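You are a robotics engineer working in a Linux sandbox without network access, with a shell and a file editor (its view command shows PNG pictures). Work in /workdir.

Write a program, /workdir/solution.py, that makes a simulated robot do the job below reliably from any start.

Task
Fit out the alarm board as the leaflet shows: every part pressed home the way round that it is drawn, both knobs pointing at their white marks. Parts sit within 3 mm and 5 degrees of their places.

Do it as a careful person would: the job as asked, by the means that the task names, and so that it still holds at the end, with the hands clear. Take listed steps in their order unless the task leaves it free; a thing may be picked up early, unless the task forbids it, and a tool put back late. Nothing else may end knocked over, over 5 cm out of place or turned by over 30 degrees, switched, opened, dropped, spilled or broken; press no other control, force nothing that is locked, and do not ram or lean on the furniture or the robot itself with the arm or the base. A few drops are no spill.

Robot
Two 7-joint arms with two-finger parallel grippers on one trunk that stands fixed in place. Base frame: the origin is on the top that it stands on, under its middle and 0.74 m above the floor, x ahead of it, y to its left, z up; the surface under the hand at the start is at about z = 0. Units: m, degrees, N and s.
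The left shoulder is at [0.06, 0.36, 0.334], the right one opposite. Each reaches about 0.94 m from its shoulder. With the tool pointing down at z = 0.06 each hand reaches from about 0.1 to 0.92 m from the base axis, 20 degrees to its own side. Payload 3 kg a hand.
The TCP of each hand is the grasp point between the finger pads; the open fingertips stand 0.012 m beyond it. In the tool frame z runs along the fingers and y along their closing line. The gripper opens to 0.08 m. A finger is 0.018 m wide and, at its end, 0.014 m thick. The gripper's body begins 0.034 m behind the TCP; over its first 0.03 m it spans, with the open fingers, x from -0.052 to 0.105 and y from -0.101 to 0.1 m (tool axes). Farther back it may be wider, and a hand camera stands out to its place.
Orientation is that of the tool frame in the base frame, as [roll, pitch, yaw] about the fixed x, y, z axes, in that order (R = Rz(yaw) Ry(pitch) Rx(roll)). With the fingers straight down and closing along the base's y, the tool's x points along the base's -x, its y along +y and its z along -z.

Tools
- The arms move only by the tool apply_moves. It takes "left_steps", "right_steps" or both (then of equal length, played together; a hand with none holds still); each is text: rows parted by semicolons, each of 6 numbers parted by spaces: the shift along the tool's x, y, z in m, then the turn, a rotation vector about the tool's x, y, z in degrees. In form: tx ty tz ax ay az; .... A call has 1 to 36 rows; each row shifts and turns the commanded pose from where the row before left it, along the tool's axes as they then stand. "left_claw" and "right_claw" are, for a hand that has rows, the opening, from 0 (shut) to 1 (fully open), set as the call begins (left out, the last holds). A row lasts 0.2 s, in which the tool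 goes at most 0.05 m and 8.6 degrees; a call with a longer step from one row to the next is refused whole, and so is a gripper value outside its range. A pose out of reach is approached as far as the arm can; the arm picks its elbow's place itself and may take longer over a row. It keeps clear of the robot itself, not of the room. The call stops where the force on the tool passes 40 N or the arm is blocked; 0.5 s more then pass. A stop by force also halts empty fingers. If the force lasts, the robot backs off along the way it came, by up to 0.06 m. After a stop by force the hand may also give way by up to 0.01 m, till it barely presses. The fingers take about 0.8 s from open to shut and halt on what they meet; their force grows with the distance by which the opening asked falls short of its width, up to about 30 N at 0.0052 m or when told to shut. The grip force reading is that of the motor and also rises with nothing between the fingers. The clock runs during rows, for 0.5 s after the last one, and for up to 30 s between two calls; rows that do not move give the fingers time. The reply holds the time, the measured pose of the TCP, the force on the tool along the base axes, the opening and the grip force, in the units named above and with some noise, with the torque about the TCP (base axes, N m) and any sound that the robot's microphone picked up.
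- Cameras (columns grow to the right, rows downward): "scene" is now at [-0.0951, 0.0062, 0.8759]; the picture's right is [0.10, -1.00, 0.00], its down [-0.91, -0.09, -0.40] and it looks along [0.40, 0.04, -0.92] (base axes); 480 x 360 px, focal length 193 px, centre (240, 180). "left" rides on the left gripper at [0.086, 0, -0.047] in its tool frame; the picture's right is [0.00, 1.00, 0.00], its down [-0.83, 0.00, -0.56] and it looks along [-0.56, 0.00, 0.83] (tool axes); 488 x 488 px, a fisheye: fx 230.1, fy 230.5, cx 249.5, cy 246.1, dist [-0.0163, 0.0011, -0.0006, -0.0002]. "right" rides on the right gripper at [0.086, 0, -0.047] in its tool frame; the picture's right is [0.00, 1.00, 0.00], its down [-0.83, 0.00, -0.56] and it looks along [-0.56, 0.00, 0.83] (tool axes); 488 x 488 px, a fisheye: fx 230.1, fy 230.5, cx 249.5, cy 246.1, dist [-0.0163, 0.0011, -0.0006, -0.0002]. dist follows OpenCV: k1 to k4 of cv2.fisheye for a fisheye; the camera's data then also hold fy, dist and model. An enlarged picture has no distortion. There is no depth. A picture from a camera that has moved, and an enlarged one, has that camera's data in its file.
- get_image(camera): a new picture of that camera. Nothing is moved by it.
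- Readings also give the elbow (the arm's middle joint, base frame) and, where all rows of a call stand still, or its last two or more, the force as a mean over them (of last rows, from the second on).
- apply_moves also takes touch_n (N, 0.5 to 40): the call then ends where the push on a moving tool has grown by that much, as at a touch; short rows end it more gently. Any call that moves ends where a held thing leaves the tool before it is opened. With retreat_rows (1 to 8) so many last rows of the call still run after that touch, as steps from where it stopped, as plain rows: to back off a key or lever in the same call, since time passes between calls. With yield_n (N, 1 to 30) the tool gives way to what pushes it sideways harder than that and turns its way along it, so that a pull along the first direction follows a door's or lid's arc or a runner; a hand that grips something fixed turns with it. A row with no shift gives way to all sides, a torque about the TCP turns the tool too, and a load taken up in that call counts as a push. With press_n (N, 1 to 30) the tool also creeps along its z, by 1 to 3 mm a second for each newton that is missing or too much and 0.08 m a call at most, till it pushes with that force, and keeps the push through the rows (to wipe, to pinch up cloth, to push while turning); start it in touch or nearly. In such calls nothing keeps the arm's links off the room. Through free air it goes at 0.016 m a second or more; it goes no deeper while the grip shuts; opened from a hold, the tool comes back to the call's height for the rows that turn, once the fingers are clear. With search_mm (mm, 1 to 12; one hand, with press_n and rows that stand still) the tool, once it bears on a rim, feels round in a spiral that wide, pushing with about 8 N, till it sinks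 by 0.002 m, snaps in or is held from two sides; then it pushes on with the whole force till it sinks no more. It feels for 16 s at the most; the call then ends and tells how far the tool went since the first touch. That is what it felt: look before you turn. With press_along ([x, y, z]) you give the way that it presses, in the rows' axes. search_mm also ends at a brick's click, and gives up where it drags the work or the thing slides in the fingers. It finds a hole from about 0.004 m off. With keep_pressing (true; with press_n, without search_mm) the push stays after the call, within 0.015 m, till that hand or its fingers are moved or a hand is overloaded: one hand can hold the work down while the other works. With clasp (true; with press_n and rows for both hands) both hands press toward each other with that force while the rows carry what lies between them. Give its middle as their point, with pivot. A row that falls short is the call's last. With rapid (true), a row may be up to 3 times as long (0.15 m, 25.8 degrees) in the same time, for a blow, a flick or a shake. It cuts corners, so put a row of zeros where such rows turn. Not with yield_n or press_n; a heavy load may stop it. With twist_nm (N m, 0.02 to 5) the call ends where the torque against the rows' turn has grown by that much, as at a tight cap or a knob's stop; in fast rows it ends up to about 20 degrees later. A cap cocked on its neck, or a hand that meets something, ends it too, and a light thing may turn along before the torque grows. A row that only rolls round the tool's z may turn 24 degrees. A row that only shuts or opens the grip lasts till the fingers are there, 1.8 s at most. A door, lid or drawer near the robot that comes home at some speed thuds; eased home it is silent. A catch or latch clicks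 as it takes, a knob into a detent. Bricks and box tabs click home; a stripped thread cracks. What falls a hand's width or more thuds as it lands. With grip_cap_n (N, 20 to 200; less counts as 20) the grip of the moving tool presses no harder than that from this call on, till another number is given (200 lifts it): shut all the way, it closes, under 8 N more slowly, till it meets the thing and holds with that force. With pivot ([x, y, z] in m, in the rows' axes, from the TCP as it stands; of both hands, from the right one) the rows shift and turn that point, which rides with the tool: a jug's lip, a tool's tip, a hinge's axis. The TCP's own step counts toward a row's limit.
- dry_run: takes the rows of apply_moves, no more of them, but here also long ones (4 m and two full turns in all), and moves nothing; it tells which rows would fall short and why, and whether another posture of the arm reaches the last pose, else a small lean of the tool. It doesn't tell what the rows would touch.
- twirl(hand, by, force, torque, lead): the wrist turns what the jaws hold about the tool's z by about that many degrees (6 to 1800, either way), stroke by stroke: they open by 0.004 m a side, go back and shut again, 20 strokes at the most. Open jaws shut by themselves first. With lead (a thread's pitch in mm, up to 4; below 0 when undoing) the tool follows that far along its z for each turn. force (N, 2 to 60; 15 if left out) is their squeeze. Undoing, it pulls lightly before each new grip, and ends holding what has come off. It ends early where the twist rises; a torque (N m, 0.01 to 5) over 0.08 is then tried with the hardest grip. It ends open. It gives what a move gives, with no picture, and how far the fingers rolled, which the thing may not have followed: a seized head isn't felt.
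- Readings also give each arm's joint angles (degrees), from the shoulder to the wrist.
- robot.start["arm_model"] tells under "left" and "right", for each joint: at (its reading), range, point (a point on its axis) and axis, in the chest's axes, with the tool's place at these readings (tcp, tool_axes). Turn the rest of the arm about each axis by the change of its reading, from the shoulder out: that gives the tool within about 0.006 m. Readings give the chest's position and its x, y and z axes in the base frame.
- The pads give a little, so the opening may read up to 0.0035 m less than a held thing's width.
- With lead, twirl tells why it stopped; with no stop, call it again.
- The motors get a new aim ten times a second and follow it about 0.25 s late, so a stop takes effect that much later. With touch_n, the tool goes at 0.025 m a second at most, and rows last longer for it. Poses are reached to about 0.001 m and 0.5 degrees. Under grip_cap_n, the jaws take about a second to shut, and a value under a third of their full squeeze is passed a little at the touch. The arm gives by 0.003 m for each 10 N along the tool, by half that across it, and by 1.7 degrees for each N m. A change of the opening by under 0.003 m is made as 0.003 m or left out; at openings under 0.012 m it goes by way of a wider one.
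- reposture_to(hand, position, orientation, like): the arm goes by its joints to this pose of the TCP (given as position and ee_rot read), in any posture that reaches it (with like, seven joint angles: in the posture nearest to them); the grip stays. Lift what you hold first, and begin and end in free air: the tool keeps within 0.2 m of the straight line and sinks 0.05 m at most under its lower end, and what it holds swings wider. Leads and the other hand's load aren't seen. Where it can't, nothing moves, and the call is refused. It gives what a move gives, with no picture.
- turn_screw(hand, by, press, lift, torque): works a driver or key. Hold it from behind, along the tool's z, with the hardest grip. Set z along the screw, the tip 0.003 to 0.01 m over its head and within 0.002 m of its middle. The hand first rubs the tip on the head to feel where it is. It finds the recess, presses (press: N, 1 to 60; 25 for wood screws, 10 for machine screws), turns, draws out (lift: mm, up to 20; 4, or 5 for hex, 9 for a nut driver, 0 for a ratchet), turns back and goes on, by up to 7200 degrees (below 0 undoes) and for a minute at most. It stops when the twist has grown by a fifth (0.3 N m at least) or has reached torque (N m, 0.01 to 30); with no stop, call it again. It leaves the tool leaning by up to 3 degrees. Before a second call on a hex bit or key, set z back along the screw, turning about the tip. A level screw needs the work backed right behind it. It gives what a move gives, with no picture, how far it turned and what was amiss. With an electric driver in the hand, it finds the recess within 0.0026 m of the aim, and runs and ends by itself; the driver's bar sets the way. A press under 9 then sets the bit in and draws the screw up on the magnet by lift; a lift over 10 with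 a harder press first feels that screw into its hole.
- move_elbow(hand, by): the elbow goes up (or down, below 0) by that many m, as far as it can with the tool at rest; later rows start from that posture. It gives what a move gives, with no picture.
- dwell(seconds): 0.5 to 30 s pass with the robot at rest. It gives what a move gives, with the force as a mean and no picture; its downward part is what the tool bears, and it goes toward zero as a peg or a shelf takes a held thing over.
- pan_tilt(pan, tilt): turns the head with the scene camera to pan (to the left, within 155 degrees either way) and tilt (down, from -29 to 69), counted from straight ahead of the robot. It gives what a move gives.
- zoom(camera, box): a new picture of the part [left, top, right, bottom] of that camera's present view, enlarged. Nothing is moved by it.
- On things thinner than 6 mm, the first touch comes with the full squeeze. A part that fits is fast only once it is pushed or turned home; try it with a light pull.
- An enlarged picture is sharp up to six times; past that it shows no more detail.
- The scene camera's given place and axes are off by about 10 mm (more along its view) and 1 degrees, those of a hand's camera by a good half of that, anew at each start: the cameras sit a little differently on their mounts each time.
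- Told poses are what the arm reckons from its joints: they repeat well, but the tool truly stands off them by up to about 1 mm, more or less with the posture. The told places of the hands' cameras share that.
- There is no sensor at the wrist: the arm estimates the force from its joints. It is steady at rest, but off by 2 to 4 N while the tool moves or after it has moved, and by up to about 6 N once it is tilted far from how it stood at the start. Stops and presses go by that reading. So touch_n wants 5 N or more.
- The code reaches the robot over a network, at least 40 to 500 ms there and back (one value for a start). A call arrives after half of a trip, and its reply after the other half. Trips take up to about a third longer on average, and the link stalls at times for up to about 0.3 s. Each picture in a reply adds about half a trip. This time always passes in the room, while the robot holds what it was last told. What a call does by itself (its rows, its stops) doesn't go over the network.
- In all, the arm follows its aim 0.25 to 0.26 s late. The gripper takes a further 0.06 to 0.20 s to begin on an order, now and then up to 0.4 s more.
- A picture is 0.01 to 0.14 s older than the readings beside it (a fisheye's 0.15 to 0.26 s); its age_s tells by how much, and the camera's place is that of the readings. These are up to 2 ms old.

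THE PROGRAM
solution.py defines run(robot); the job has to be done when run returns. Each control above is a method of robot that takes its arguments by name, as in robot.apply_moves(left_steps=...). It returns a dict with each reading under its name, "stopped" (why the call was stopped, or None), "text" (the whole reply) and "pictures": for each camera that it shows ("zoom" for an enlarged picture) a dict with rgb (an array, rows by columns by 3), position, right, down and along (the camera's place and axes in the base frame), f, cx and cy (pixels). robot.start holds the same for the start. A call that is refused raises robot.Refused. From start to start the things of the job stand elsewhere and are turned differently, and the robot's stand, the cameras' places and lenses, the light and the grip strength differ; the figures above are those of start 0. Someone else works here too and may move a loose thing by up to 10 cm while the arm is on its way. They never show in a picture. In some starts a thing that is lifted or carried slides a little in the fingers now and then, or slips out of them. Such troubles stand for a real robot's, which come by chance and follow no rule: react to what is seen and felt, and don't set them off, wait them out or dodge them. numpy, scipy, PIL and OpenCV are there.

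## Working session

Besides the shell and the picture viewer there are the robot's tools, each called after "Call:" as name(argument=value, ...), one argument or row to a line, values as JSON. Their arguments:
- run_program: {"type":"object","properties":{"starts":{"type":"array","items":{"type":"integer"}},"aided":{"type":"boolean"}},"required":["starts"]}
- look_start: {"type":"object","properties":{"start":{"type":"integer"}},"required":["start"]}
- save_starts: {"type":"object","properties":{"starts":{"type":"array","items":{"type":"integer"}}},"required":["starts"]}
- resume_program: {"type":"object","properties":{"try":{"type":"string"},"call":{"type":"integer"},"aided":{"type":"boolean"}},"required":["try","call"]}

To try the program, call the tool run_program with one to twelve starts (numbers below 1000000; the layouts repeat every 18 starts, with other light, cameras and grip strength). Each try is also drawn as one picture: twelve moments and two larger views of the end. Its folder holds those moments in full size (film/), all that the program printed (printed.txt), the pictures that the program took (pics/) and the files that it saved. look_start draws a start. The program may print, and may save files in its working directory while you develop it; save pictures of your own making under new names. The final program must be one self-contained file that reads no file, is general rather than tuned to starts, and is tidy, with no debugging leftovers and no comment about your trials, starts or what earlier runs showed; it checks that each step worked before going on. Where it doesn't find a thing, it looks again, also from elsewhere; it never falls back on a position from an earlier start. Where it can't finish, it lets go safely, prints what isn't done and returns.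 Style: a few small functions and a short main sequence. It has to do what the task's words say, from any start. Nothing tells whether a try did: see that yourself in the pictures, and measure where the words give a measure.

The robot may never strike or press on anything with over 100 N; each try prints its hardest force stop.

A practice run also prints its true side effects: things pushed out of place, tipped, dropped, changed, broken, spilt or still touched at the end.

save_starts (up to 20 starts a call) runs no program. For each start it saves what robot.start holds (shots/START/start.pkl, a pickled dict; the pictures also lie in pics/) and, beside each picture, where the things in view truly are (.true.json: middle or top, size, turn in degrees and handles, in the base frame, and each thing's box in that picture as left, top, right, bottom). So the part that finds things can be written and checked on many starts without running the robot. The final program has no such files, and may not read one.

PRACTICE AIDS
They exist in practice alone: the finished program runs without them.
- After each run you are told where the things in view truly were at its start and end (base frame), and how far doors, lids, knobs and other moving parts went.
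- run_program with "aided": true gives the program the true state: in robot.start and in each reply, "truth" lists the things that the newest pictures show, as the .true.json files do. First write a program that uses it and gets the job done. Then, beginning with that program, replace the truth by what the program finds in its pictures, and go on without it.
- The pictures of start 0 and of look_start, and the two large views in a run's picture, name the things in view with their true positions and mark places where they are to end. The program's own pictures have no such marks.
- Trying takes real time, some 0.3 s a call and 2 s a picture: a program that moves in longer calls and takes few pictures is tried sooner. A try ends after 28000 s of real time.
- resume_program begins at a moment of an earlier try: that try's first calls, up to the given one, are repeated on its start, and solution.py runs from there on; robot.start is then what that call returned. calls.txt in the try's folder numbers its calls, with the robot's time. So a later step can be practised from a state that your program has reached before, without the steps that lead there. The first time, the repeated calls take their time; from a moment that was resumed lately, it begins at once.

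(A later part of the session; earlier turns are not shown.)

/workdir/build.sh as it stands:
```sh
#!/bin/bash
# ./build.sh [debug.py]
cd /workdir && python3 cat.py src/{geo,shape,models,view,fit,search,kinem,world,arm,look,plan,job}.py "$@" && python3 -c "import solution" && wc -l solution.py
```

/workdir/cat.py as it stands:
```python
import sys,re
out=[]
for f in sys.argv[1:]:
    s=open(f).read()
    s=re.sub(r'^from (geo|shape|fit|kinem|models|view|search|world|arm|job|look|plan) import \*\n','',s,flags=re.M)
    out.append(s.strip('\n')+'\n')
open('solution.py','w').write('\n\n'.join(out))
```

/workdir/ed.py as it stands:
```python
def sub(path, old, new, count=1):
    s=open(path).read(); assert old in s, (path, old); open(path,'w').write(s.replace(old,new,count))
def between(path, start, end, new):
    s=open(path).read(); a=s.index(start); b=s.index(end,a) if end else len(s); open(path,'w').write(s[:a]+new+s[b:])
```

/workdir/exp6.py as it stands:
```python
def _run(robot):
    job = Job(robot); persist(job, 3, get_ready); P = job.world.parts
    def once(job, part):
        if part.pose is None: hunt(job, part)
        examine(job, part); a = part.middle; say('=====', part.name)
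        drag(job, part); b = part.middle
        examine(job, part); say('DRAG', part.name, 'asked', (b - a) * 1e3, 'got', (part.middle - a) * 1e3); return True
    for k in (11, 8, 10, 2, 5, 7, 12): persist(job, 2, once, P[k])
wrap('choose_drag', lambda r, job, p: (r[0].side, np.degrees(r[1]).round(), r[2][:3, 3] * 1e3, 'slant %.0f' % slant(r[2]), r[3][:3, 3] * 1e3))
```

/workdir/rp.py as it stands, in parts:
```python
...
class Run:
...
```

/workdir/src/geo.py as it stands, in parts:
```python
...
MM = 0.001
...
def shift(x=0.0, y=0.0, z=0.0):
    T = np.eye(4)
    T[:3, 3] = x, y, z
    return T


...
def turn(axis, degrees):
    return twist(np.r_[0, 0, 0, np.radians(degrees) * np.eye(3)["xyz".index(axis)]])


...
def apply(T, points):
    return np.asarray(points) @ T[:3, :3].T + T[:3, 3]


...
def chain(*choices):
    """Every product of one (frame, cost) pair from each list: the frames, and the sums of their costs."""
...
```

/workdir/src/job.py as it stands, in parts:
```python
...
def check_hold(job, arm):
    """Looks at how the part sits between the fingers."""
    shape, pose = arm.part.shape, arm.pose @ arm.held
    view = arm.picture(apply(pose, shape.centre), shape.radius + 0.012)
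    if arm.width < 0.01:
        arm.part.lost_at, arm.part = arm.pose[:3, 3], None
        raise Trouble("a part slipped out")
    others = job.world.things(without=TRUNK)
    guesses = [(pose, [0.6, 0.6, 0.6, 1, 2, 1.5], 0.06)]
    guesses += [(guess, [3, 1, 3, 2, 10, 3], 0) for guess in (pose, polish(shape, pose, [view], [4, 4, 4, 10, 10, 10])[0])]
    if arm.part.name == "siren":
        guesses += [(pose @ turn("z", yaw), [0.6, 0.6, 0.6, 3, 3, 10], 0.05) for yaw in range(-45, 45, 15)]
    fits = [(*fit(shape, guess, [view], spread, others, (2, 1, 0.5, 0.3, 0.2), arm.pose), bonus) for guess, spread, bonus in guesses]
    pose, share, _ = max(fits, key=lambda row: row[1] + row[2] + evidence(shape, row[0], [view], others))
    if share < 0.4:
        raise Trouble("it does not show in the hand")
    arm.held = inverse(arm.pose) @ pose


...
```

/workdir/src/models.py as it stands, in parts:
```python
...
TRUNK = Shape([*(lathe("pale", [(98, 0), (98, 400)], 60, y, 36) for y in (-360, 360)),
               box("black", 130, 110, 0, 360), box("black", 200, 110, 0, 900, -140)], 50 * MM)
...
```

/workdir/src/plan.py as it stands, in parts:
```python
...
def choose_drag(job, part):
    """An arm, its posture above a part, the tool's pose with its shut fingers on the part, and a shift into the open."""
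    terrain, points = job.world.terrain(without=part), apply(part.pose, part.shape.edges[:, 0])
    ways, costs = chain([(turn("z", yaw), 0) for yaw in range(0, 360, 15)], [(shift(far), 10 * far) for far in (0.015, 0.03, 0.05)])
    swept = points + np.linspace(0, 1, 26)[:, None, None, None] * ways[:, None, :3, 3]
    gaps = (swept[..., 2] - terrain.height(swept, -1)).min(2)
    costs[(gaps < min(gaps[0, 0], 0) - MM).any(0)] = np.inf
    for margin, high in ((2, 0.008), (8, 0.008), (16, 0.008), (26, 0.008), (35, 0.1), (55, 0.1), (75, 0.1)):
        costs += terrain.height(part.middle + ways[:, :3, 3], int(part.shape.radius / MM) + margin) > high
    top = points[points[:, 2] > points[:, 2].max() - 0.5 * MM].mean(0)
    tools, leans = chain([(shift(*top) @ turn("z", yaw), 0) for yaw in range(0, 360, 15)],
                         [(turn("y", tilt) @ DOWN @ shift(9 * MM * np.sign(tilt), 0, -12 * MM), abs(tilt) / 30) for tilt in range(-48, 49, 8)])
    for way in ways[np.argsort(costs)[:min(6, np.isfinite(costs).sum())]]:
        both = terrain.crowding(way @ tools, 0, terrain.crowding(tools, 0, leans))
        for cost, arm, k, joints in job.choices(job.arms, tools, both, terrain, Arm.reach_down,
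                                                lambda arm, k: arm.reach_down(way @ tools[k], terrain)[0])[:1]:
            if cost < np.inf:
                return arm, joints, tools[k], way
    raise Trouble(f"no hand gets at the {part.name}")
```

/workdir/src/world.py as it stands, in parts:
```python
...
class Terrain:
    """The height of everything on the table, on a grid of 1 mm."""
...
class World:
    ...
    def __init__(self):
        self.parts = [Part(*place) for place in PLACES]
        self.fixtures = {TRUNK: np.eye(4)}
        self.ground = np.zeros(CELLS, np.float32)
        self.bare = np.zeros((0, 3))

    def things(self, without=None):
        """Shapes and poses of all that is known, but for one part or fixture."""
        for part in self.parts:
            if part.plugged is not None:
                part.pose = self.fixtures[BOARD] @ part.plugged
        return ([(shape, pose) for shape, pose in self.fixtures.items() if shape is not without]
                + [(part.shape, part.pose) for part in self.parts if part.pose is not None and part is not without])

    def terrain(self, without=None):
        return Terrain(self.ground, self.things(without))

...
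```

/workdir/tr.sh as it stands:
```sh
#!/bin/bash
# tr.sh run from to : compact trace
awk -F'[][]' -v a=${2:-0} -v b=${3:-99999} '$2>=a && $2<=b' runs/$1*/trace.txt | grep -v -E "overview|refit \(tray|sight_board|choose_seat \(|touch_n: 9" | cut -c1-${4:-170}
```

```bash
cd /workdir && ./tr.sh 018 0 600 210 | grep -v "^.*settle" | head -90
```

```text
[31] calibrate_hand (left, [-1.5 -0.9 -2.4][ 0.3 -0.4 -0.2], [259.9 19.8  0. ][ 0.  0. -10.1]) 7s
[56] calibrate_hand (right, [3.9 5.1 0.8][ 0.4 0.3 -0.4], [259.6 18.5  0. ][ 0.  0. -9.8]) 7s
[71] refit (board, [0], False) 0s
[71] find_parts ([], mem[320 361 10] con[406 233 14] rel[467 293 14] sir[ 369 -207  20] dis[410 326 12] smo[331 -87 10] mot[ 310 -163  19] ter[ 355 -255  20] kno[249 238 14] kno[201 286 10] red[ 150 -233  5] ye
[84] ===== yellow key
[84] choose_drag (right, [ -9., -1.,  5., 168.,  9., 53.,  3.]), [ 242.6, -356.4,  27.4]), slant 40, [ 7.8, -29. ,  0. ])) 2s
[95]  apply_moves {touch_n: 5} z 27.0 F [1.1, 0.3, 1.9] stopped in row 8 (right hand): the force on the tool changed by as much as was asked; the commanded pose now lies on the rows lin
[96]  apply_moves {press_n: 6} z 26.2 F [3.4, 0.0, 2.5] 
[98] PRINT Trying again: no camera gets near enough
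[113] refit (board, [0], False) 0s
[113] find_parts ([], mem[320 361 10] con[406 233 14] rel[467 293 14] sir[ 369 -207  19] dis[410 327 11] smo[331 -87 11] mot[ 310 -163  19] ter[ 356 -256  19] kno[250 238 13] kno[201 286  9] red[ 150 -233  5] y
[125] ===== yellow key
[125] choose_drag (right, [ 1., -3., -6., 170.,  8., 52.,  3.]), [ 228.1, -359.5,  26.8]), slant 40, [ 7.8, -29. ,  0. ])) 2s
[136]  apply_moves {touch_n: 5} z 27.2 F [2.1, 1.9, 2.1] stopped in row 8 (right hand): the force on the tool changed by as much as was asked; the commanded pose now lies on the rows lin
[137]  apply_moves {press_n: 6} z 26.3 F [2.1, 1.2, 0.5] 
[139] PRINT Trying again: no camera gets near enough
[154] refit (board, [0], False) 0s
[154] find_parts ([], mem[320 361 10] con[406 233 14] rel[467 293 13] sir[ 371 -208  17] dis[411 327 11] smo[331 -87 10] mot[ 310 -163  19] ter[ 355 -256  19] kno[249 237 14] kno[201 286  9] red[ 150 -233  5] y
[165] ===== knob
[165] choose_drag (right, [ 59., 34., 14., 109., -13., 38., -24.]), [248.6, 238.9, 33.2]), slant 0, [15., 0., 0.])) 1s
[171]  apply_moves {touch_n: 5} z 33.4 F [1.5, 0.0, 1.7] stopped in row 8 (right hand): the force on the tool changed by as much as was asked; the commanded pose now lies on the rows lin
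[172]  apply_moves {press_n: 6} z 33.3 F [-2.7, -0.5, 4.5] 
[182] DRAG knob asked [15. 0. 0.] got [ 6.2 1.9 -0.4]
[197] ===== red key
[197] choose_drag (right, [ 49.,  2., -5., 167., 13., 58.,  3.]), [ 150.7, -229.6,  26. ]), slant 48, [12.9, 48.3, 0. ])) 1s
[208]  apply_moves {touch_n: 5} z 27.1 F [-0.7, -1.4, 4.1] stopped in row 6 (right hand): the force on the tool changed by as much as was asked; the commanded pose now lies on the rows lin
[209]  apply_moves {press_n: 6} z 26.4 F [0.4, -10.1, 7.3] 
[221] refit (board, [1], False) 0s
[221] PRINT Trying again: the red key is not where it was
[235] refit (board, [0], False) 0s
[235] find_parts ([], mem[372 495 13] con[431 354 12] rel[502 399 14] sir[ 370 -207  19] dis[454 444 12] smo[331 -87 11] mot[ 310 -163  20] ter[ 355 -256  19] kno[286 391 13] kno[211 354  9] red[ 149 -231  8] y
[245] ===== red key
[245] choose_drag (left, [ 41., 37., 37., 122.,  6., 23., -84.]), [ 145.5, -231.2,  26.8]), slant 24, [25. , 43.3, 0. ])) 1s
[252]  apply_moves {touch_n: 5} z 26.8 F [0.3, 2.0, 1.9] stopped in row 8 (left hand): the force on the tool changed by as much as was asked; the commanded pose now lies on the rows line
[253]  apply_moves {press_n: 6} z 15.0 F [0.2, 3.9, 8.8] stopped in row 33 (left hand): the force on the tool passed its limit at 40 N (the readings are from after the stop); the commande
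[263] PRINT Trying again: the red key is not where it was
[277] refit (board, [0], False) 0s
[277] find_parts ([], mem[372 494 14] con[431 354 12] rel[503 399 14] sir[ 373 -207  17] dis[454 443 12] smo[331 -87 10] mot[ 312 -161  21] ter[ 357 -254  18] kno[286 391 13] kno[212 355  9] red[ 205 -144  6] y
[287] ===== relay
[287] choose_drag (left, [ -2., 12., -2., 147.,  1., 21., 54.]), [506.4, 399.2, 34.1]), slant 0, [-3.9, 14.5, 0. ])) 3s
[293]  apply_moves {touch_n: 5} z 34.2 F [1.1, 1.7, 0.0] stopped in row 8 (left hand): the force on the tool changed by as much as was asked; the commanded pose now lies on the rows line
[294]  apply_moves {press_n: 6} z 34.3 F [2.1, 0.7, -0.5] stopped in row 2 (left hand): the force on the tool passed its limit at 40 N (the readings are from after the stop); the commanded
[310] PRINT Trying again: the relay is not where it was
[326] refit (board, [0], False) 0s
[326] find_parts ([], mem[372 495 13] con[432 354 12] rel[501 399 14] sir[ 373 -207  17] dis[447 442 18] smo[331 -87  9] mot[ 312 -161  20] ter[ 357 -254  19] kno[286 391 13] kno[212 355  9] red[ 205 -144  6] y
[336] ===== relay
[336] choose_drag (left, [ -3., 12., -2., 147.,  1., 21., 54.]), [505.1, 399.6, 33.9]), slant 0, [-3.9, 14.5, 0. ])) 6s
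[342]  apply_moves {touch_n: 5} z 34.0 F [1.2, 0.2, 2.0] stopped in row 8 (left hand): the force on the tool changed by as much as was asked; the commanded pose now lies on the rows line
[343]  apply_moves {press_n: 6} z 23.4 F [6.2, -0.8, 3.7] 
[359] PRINT Trying again: the relay is not where it was
[375] refit (board, [0], False) 0s
[375] find_parts ([], mem[295 547 11] con[391 365 14] rel[461 410 13] sir[ 373 -207  17] dis[401 455 14] smo[331 -87  9] mot[ 311 -161  22] ter[ 357 -254  19] kno[175 364 11] knoNone red[ 205 -144  6] yel[ 223 
[386] ===== smoke sensor
[386] choose_drag (right, [-36., 29., 56., 166., -31., -14., -44.]), [330. , -87.8, 36.5]), slant 32, [ 3.9, 14.5, 0. ])) 0s
[391]  apply_moves {touch_n: 5} z 36.7 F [4.4, 3.8, 1.2] stopped in row 8 (right hand): the force on the tool changed by as much as was asked; the commanded pose now lies on the rows lin
[392]  apply_moves {press_n: 6} z 15.3 F [3.4, 3.6, -0.7] stopped in row 18 (right hand): the force on the tool passed its limit at 40 N (the readings are from after the stop); the command
[402] refit (board, [85], [274.8 252.9 -0.6][ -0.  0.2 -11.6]) 0s
[402] PRINT Trying again: the smoke sensor is not where it was
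[417] refit (board, [0], False) 0s
[417] find_parts ([], mem[295 547 11] con[391 365 14] rel[461 410 13] sir[ 373 -207  17] dis[401 454 15] smo[328 56 11] mot[ 312 -161  20] ter[ 357 -255  18] kno[172 362  9] knoNone red[ 205 -144  7] yel[ 222 -
[428] ===== smoke sensor
[428] choose_drag (left, [ 43.,  8.,  5., 155., -2., 18.,  5.]), [330.3, 55.7, 33.7]), slant 0, [15., 0., 0.])) 1s
[434]  apply_moves {touch_n: 5} z 34.1 F [1.0, 1.8, 2.5] stopped in row 8 (left hand): the force on the tool changed by as much as was asked; the commanded pose now lies on the rows line
[435]  apply_moves {press_n: 6} z 33.9 F [-0.3, 2.6, 4.6] 
[445] DRAG smoke sensor asked [15. 0. 0.] got [9.7 0. 1.5]
[455] ===== terminal block
[455] choose_drag (right, [ 21., -2., -2., 162.,  8., 36., 11.]), [ 350.8, -254.2,  44. ]), slant 16, [-25. , -43.3,  0. ])) 4s
[466]  apply_moves {touch_n: 5} z 44.1 F [0.2, 0.1, 3.3] stopped in row 8 (right hand): the force on the tool changed by as much as was asked; the commanded pose now lies on the rows lin
[467]  apply_moves {press_n: 6} z 41.7 F [2.2, 0.3, 1.0] 
[470]  reposture_to {} z 30.7 F [0.8, 0.1, 6.0] stopped (right hand): the force on the tool passed its limit at 40 N (the readings are from after the stop); the commanded pose is
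[470] PRINT Trying again: the right arm was stopped on its way
[485] refit (board, [0], False) 0s
[485] find_parts ([], mem[295 547 11] con[391 365 14] rel[461 410 13] sir[ 372 -207  17] dis[400 454 16] smo[338 56 11] mot[ 311 -161  21] ter[ 356 -254  18] kno[175 364 11] knoNone red[ 205 -144  7] yel[ 222 -
[497] ===== terminal block
[497] choose_drag TROUBLE no hand gets at the terminal block
[497] PRINT Trying again: no hand gets at the terminal block
[512] refit (board, [0], False) 0s
[512] find_parts ([], mem[295 547 11] con[390 365 14] rel[461 410 13] sir[ 372 -206  18] dis[401 454 15] smo[338 56 10] mot[ 312 -161  20] ter[ 356 -254  18] kno[173 361  9] knoNone red[ 205 -145  6] yel[ 222 -
[524] ===== green key
[524] choose_drag (left, [ 49., 41., 26., 104., -19., 34., -36.]), [ 239.5, -283.2,  30.8]), slant 8, [30., 0., 0.])) 1s
[530]  apply_moves {touch_n: 5} z 30.3 F [1.1, 0.7, 4.8] 
[531]  apply_moves {press_n: 6} z 27.8 F [-0.2, 0.1, 1.2] 
[542] DRAG green key asked [30. 0. 0.] got [ 2.7 -1.6 0. ]
[542] truth [(blue rel, [152, 192, 14], -179.0), (round si, [191, -430, 17], -115.0), (red key , [13, -403, 6], -120.0), (yellow k, [74, -609, 6], 170.0), (green ke, [78, -530, 11], 133.0)]
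```

View /workdir/runs/018_start12/film.png

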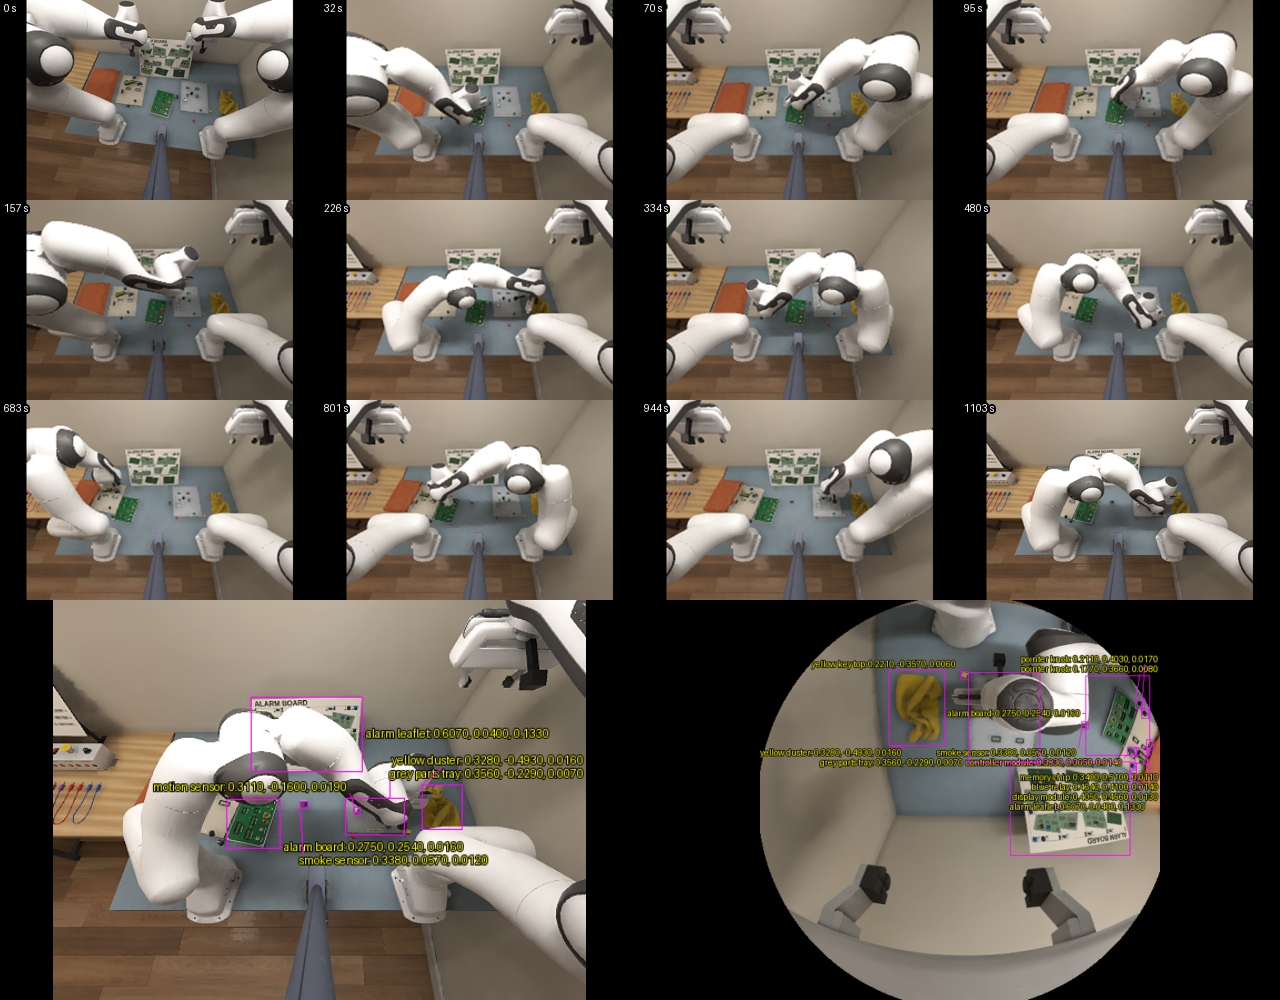

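```bash
cd /workdir && rm -rf runs/018*/pics runs/017*/pics && python3 - <<'E'
from ed import *
sub('src/plan.py','''    ways, costs = chain([(turn("z", yaw), 0) for yaw in range(0, 360, 15)], [(shift(far), 10 * far) for far in (0.015, 0.03, 0.05)])
    swept = points + np.linspace(0, 1, 26)[:, None, None, None] * ways[:, None, :3, 3]
''','''    ways = np.array([apply(turn("z", yaw), [far, 0, 0]) for yaw in range(0, 360, 15) for far in (0.015, 0.03, 0.05)])
    swept = points + np.linspace(0, 1, 26)[:, None, None, None] * ways[:, None]
''')
sub('src/plan.py','''    costs[(gaps < min(gaps[0, 0], 0) - MM).any(0)] = np.inf
''','''    costs = np.where((gaps < min(gaps[0, 0], 0) - MM).any(0), np.inf, 10 * np.linalg.norm(ways, axis=1))
''')
sub('src/plan.py','part.middle + ways[:, :3, 3]','part.middle + ways')
sub('src/plan.py','''    for way in ways[np.argsort(costs)[:min(6, np.isfinite(costs).sum())]]:''','''    for way in (shift(*ways[k]) for k in np.argsort(costs)[:6] if costs[k] < np.inf):''')
sub('src/world.py','self.fixtures = {TRUNK: np.eye(4)}','self.fixtures = {}')
sub('src/world.py','Terrain(self.ground, self.things(without))','Terrain(self.ground, [(TRUNK, np.eye(4)), *self.things(without)])')
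E
sed -i 's/things(without=TRUNK)/things()/' src/*.py; grep -n TRUNK src/*.py; ./build.sh debug.py exp6.py
```

```text
src/models.py:75:TRUNK = Shape([*(lathe("pale", [(98, 0), (98, 400)], 60, y, 36) for y in (-360, 360)),
src/world.py:104:        return Terrain(self.ground, [(TRUNK, np.eye(4)), *self.things(without)])
1669 solution.py
```

Call:
run_program(
  starts=[12],
  aided=true,
)

```text
start 12: the program ran to its end; ended at 658 s after 347 calls; force stops 3, the hardest at 40 N; side effects: none; picture: runs/019_start12/film.png
truly, at the start (base frame, m): alarm board middle [0.26, 0.02, 0.016], turned -10.0 degrees; memory chip middle [0.322, 0.362, 0.011], turned -179.0 degrees; controller module middle [0.407, 0.233, 0.014], turned -72.0 degrees; blue relay middle [0.469, 0.293, 0.014], turned 177.0 degrees; round siren middle [0.371, -0.207, 0.017], turned -127.0 degrees; display module middle [0.411, 0.326, 0.014], turned -65.0 degrees; motion sensor middle [0.309, -0.162, 0.019], turned -3.0 degrees; smoke sensor middle [0.331, -0.086, 0.01], turned -1.0 degrees; green terminal block middle [0.355, -0.255, 0.018], turned -90.0 degrees; pointer knob middle [0.251, 0.239, 0.013], turned 62.0 degrees; alarm leaflet middle [0.607, 0.04, 0.133], turned -88.0 degrees; beige parts tray middle [0.355, 0.29, 0.007], turned -90.0 degrees; grey parts tray middle [0.355, -0.23, 0.007], turned -90.0 degrees; orange t-shirt middle [0.375, 0.566, 0.007], its own corners (two of the hem, then the upper outer ends) [[0.237, 0.434, 0.011], [0.512, 0.433, 0.011], [0.422, 0.542, 0.005], [0.328, 0.544, 0.005]], the middle of its top edge [0.375, 0.455, 0.006], 44% lying open
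truly, at the end (base frame, m): alarm board middle [0.26, 0.02, 0.016], turned -10.0 degrees; memory chip middle [0.322, 0.362, 0.011], turned -179.0 degrees; controller module middle [0.407, 0.233, 0.014], turned -72.0 degrees; blue relay middle [0.468, 0.29, 0.014], turned 178.0 degrees; round siren middle [0.371, -0.207, 0.017], turned -126.0 degrees; display module middle [0.411, 0.326, 0.014], turned -65.0 degrees; motion sensor middle [0.309, -0.162, 0.019], turned -3.0 degrees; smoke sensor middle [0.323, -0.085, 0.01], turned -1.0 degrees; green terminal block middle [0.347, -0.271, 0.016], turned 68.0 degrees; pointer knob middle [0.203, 0.287, 0.008], turned -44.0 degrees; pointer knob middle [0.257, 0.24, 0.013], turned 62.0 degrees; yellow key top middle [0.253, -0.379, 0.006], turned 151.0 degrees; green key top middle [0.279, -0.304, 0.011], turned 98.0 degrees; grey parts tray middle [0.355, -0.23, 0.007], turned -90.0 degrees; yellow duster middle [0.328, -0.493, 0.016], its own corners [[0.414, -0.452, 0.001], [0.434, -0.532, 0.013], [0.223, -0.504, 0.001], [0.283, -0.422, 0.002]], 30% lying open
[231] Trying again: no hand gets at the terminal block
[303] Trying again: the green key is not where it was
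calls 347 clock 657.7 real 437 cpu 137
```

```bash
cd /workdir && ./tr.sh 019 60 600 190 | grep -v -E "find_parts|====="; python3 - <<'E'
from rp import *
r=Run('019'); ims=[]
E
```

```text
[71] refit (board, [80], [259.6 18.6 -0.1][ 0.  0. -10.]) 0s
[84] settle (yellow key, True, [96, 96, 96, 96, 96, 96, 96, 96], [ 237.6, -355.2,  6.3]), up, [-0.01, 0.0, 1.0], yaw -119.4) 1s
[84] choose_drag (left, [55., 50., 21., 91., 42., 32., 77.]), [ 238.2, -354.7,  27.3]), slant 40, [ 15., -26.,  0.])) 1s
[89]  apply_moves {touch_n: 5} z 26.9 F [1.0, 0.5, 0.4] stopped in row 8 (left hand): the force on the tool changed by as much as was asked; the commanded pose now lies on the rows line
[90]  apply_moves {press_n: 6} z 26.9 F [-1.7, 4.5, 6.7] 
[101] settle (yellow key, True, [96, 96, 96, 96, 96, 96, 96, 96], [ 252.5, -379.5,  6.3]), up, [0.02, -0.0, 1.0], yaw 60.8) 1s
[101] DRAG yellow key asked [ 15. -26.  0.] got [ 14.8 -24.3 -0.1]
[118] settle (knob, True, [86, 94, 72, 70, 71, 72, 68, 69], [250.5, 238. , 13.1]), up, [0.01, 0.01, 1.0], yaw 60.7) 1s
[118] choose_drag (right, [ 59., 34., 14., 109., -13., 38., -24.]), [248.5, 239. , 33.1]), slant 0, [15., 0., 0.])) 1s
[122]  apply_moves {touch_n: 5} z 33.3 F [1.5, 0.4, 0.8] stopped in row 8 (right hand): the force on the tool changed by as much as was asked; the commanded pose now lies on the rows lin
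[123]  apply_moves {press_n: 6} z 33.2 F [1.5, 0.8, 0.6] stopped in row 5 (right hand): the force on the tool passed its limit at 40 N (the readings are from after the stop); the commande
[133] settle (knob, True, [44, 92, 69, 51, 68, 69, 66, 69], [255.9, 238.9, 13.2]), up, [-0.0, 0.0, 1.0], yaw 61.8) 1s
[133] DRAG knob asked [15. 0. 0.] got [5.4 1. 0.2]
[147] settle (red key, True, [76, 79, 70, 76, 73, 78, 77, 77], [ 149.2, -231.2,  6.7]), up, [0.0, -0.02, 1.0], yaw 30.3) 1s
[147] choose_drag (left, [ 44., 36., 30., 126., -42.,  3.,  3.]), [ 148.4, -234.5,  27.4]), slant 24, [25. , 43.3, 0. ])) 1s
[153]  apply_moves {touch_n: 5} z 26.9 F [-0.2, 1.0, 2.1] stopped in row 8 (left hand): the force on the tool changed by as much as was asked; the commanded pose now lies on the rows line
[154]  apply_moves {press_n: 6} z 26.4 F [-2.9, -0.9, 5.2] 
[163] settle (red key, True, [97, 97, 97, 97, 97, 97, 97, 97], [ 172.9, -188.1,  6.2]), up, [0.01, 0.05, 1.0], yaw -60.1) 1s
[163] DRAG red key asked [25. 43.3 0. ] got [23.6 43. -0.5]
[174] settle (relay, True, [81, 81, 81, 73, 73, 68, 81, 68], [468.8, 292.2, 14.1]), up, [-0.02, -1.0, 0.0], yaw -3.1) 1s
[174] choose_drag (left, [ 9.,  8.,  0., 154., -0., 18., -6.]), [466.1, 295.9, 34.5]), slant 0, [ -7.8, -29. ,  0. ])) 0s
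[181]  apply_moves {touch_n: 5} z 34.2 F [1.0, -0.2, 0.2] stopped in row 8 (left hand): the force on the tool changed by as much as was asked; the commanded pose now lies on the rows line
[182]  apply_moves {press_n: 6} z 34.1 F [1.7, 0.4, -0.4] stopped in row 4 (left hand): the force on the tool passed its limit at 40 N (the readings are from after the stop); the commanded
[194] settle (relay, True, [11, 85, 53, 51, 54, 60, 85, 60], [468.6, 289.8, 13.9]), up, [0.02, 1.0, -0.02], yaw 178.2) 1s
[194] DRAG relay asked [ -7.8 -29.  0. ] got [-0.2 -2.4 -0.1]
[204] refit (board, [90], [259.8 19.7  0.3][ 0.  0.1 -10.1]) 0s
[204] settle (smoke sensor, True, [90, 90, 57, 21, 19, 70, 60, 39], [330.3, -86.6, 10.2]), up, [0.0, -0.98, -0.2], yaw -0.8) 2s
[204] choose_drag (left, [ 53., 21.,  6., 132., -4., 27.,  2.]), [330.3, -88.3, 33.8]), slant 0, [-13. , -7.5,  0. ])) 2s
[210]  apply_moves {touch_n: 5} z 34.1 F [0.7, -0.1, 2.8] stopped in row 7 (left hand): the force on the tool changed by as much as was asked; the commanded pose now lies on the rows line
[211]  apply_moves {press_n: 6} z 34.0 F [5.2, 0.3, 7.6] 
[221] refit (board, [91], [259.9 19.7  0.1][ 0.1  0.1 -10.1]) 0s
[221] settle (smoke sensor, True, [20, 89, 60, 18, 19, 69, 60, 40], [323.4, -85.4, 10. ]), up, [0.0, -0.98, -0.2], yaw -1.3) 2s
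[221] DRAG smoke sensor asked [-13.  -7.5  0. ] got [-6.9 1.2 -0.2]
[231] settle (terminal block, True, [92, 29, 34, 31, 23, 31, 80, 25], [ 354.7, -255.1,  17.8]), up, [-0.0, -0.0, 1.0], yaw -90.0) 2s
[231] settle (siren, True, [90, 91, 90, 42, 33, 91, 91, 91], [ 370.7, -207.1,  16.6]), up, [0.0, -0.01, 1.0], yaw -125.3) 1s
[231] choose_drag TROUBLE no hand gets at the terminal block
[231] PRINT Trying again: no hand gets at the terminal block
[246] refit (board, [79], [259.6 18.6 -0.1][ 0.  0. -10.]) 0s
[258] settle (terminal block, True, [93, 29, 32, 27, 35, 31, 80, 26], [ 354.8, -255.4,  17.9]), up, [-0.0, -0.0, 1.0], yaw -90.0) 2s
[258] settle (siren, True, [90, 91, 89, 90, 32, 91, 91, 91], [ 370.9, -207.3,  16.6]), up, [0.01, 0.0, 1.0], yaw 144.4) 1s
[258] choose_drag (left, [60., 40., 5., 95., -4., 44., 7.]), [ 354.8, -255.4,  41.9]), slant 0, [-25. , -43.3,  0. ])) 1s
[264]  apply_moves {touch_n: 5} z 41.9 F [0.7, 0.6, 3.0] stopped in row 8 (left hand): the force on the tool changed by as much as was asked; the commanded pose now lies on the rows line
[265]  apply_moves {press_n: 6} z 35.7 F [1.0, 1.2, 0.9] 
[275] settle (terminal block, True, [1, 52, 32, 27, 31, 31, 36, 28], [ 343.5, -277.5,  14.1]), up, [-0.97, -0.0, 0.25], yaw 68.2) 1s
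[275] DRAG terminal block asked [-25. -43.3  0. ] got [-11.3 -22.1 -3.8]
[284] settle (green key, True, [92, 93, 93, 93, 93, 93, 93, 93], [ 238. , -282. ,  11.3]), up, [0.05, 0.05, 1.0], yaw 30.2) 1s
[284] choose_drag (left, [ 52., 39., 22., 109., -2., 24., -50.]), [ 236.9, -280.8,  31.8]), slant 16, [30., 0., 0.])) 1s
[292]  apply_moves {touch_n: 5} z 29.7 F [-0.2, 0.6, 1.4] 
[293]  apply_moves {press_n: 6} z 19.3 F [-5.7, 6.0, 9.6] 
[303] settle (green key, False, [0, 50, 45, 46, 45], [ 268. , -282. ,  11.3]), up, [0.05, 0.05, 1.0], yaw 30.2) 0s
[303] PRINT Trying again: the green key is not where it was
[319] refit (board, [80], [259.6 18.6 -0.1][ 0.  0. -10.1]) 0s
[330] settle (green key, True, [84, 84, 83, 82, 84, 84, 84, 84], [ 283.6, -315.1,  11. ]), up, [0.01, 0.0, 1.0], yaw 7.3) 1s
[330] choose_drag (left, [ 56., 45., 17., 96.,  2., 31., -55.]), [ 280.9, -319.7,  31. ]), slant 16, [-15., 26.,  0.])) 1s
[335]  apply_moves {touch_n: 5} z 31.1 F [0.5, 1.6, 3.4] stopped in row 8 (left hand): the force on the tool changed by as much as was asked; the commanded pose now lies on the rows line
[336]  apply_moves {press_n: 6} z 31.3 F [1.2, 0.6, 2.5] stopped in row 9 (left hand): the force on the tool passed its limit at 40 N (the readings are from after the stop); the commanded
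[347] settle (green key, True, [2, 92, 92, 95, 92, 88, 88, 88], [ 278.9, -304. ,  10.7]), up, [-0.01, -0.01, 1.0], yaw 7.9) 1s
[347] DRAG green key asked [-15. 26.  0.] got [-4.8 11.1 -0.3]
[347] truth [(blue rel, [158, 302, 14], -172.0), (round si, [149, -204, 17], -116.0), (red key , [-50, -220, 6], -140.0), (yellow k, [62, -394, 6], 161.0), (green ke, [75, -316, 11], 108.0)]
```

```bash
cd /workdir; ls; wc -l src/*.py; cat build.sh
```

```text
base.py
build.sh
cat.py
debug.py
ed.py
exp4.py
exp5.py
exp6.py
mont.py
old
pics
psim.py
rp.py
runs
shots
solution.py
src
start0
t11.py
t12.py
t13.py
t14.py
t15.py
t16.py
t17.py
t20.py
t21.py
t22.py
t23.py
t9.py
tmp
tools.py
tr.sh
trace.txt
  169 src/arm.py
   85 src/fit.py
   87 src/geo.py
  238 src/job.py
   72 src/kinem.py
  250 src/look.py
   97 src/models.py
  125 src/plan.py
  100 src/search.py
   98 src/shape.py
   98 src/view.py
  122 src/world.py
 1541 total
#!/bin/bash
# ./build.sh [debug.py]
cd /workdir && python3 cat.py src/{geo,shape,models,view,fit,search,kinem,world,arm,look,plan,job}.py "$@" && python3 -c "import solution" && wc -l solution.py
```

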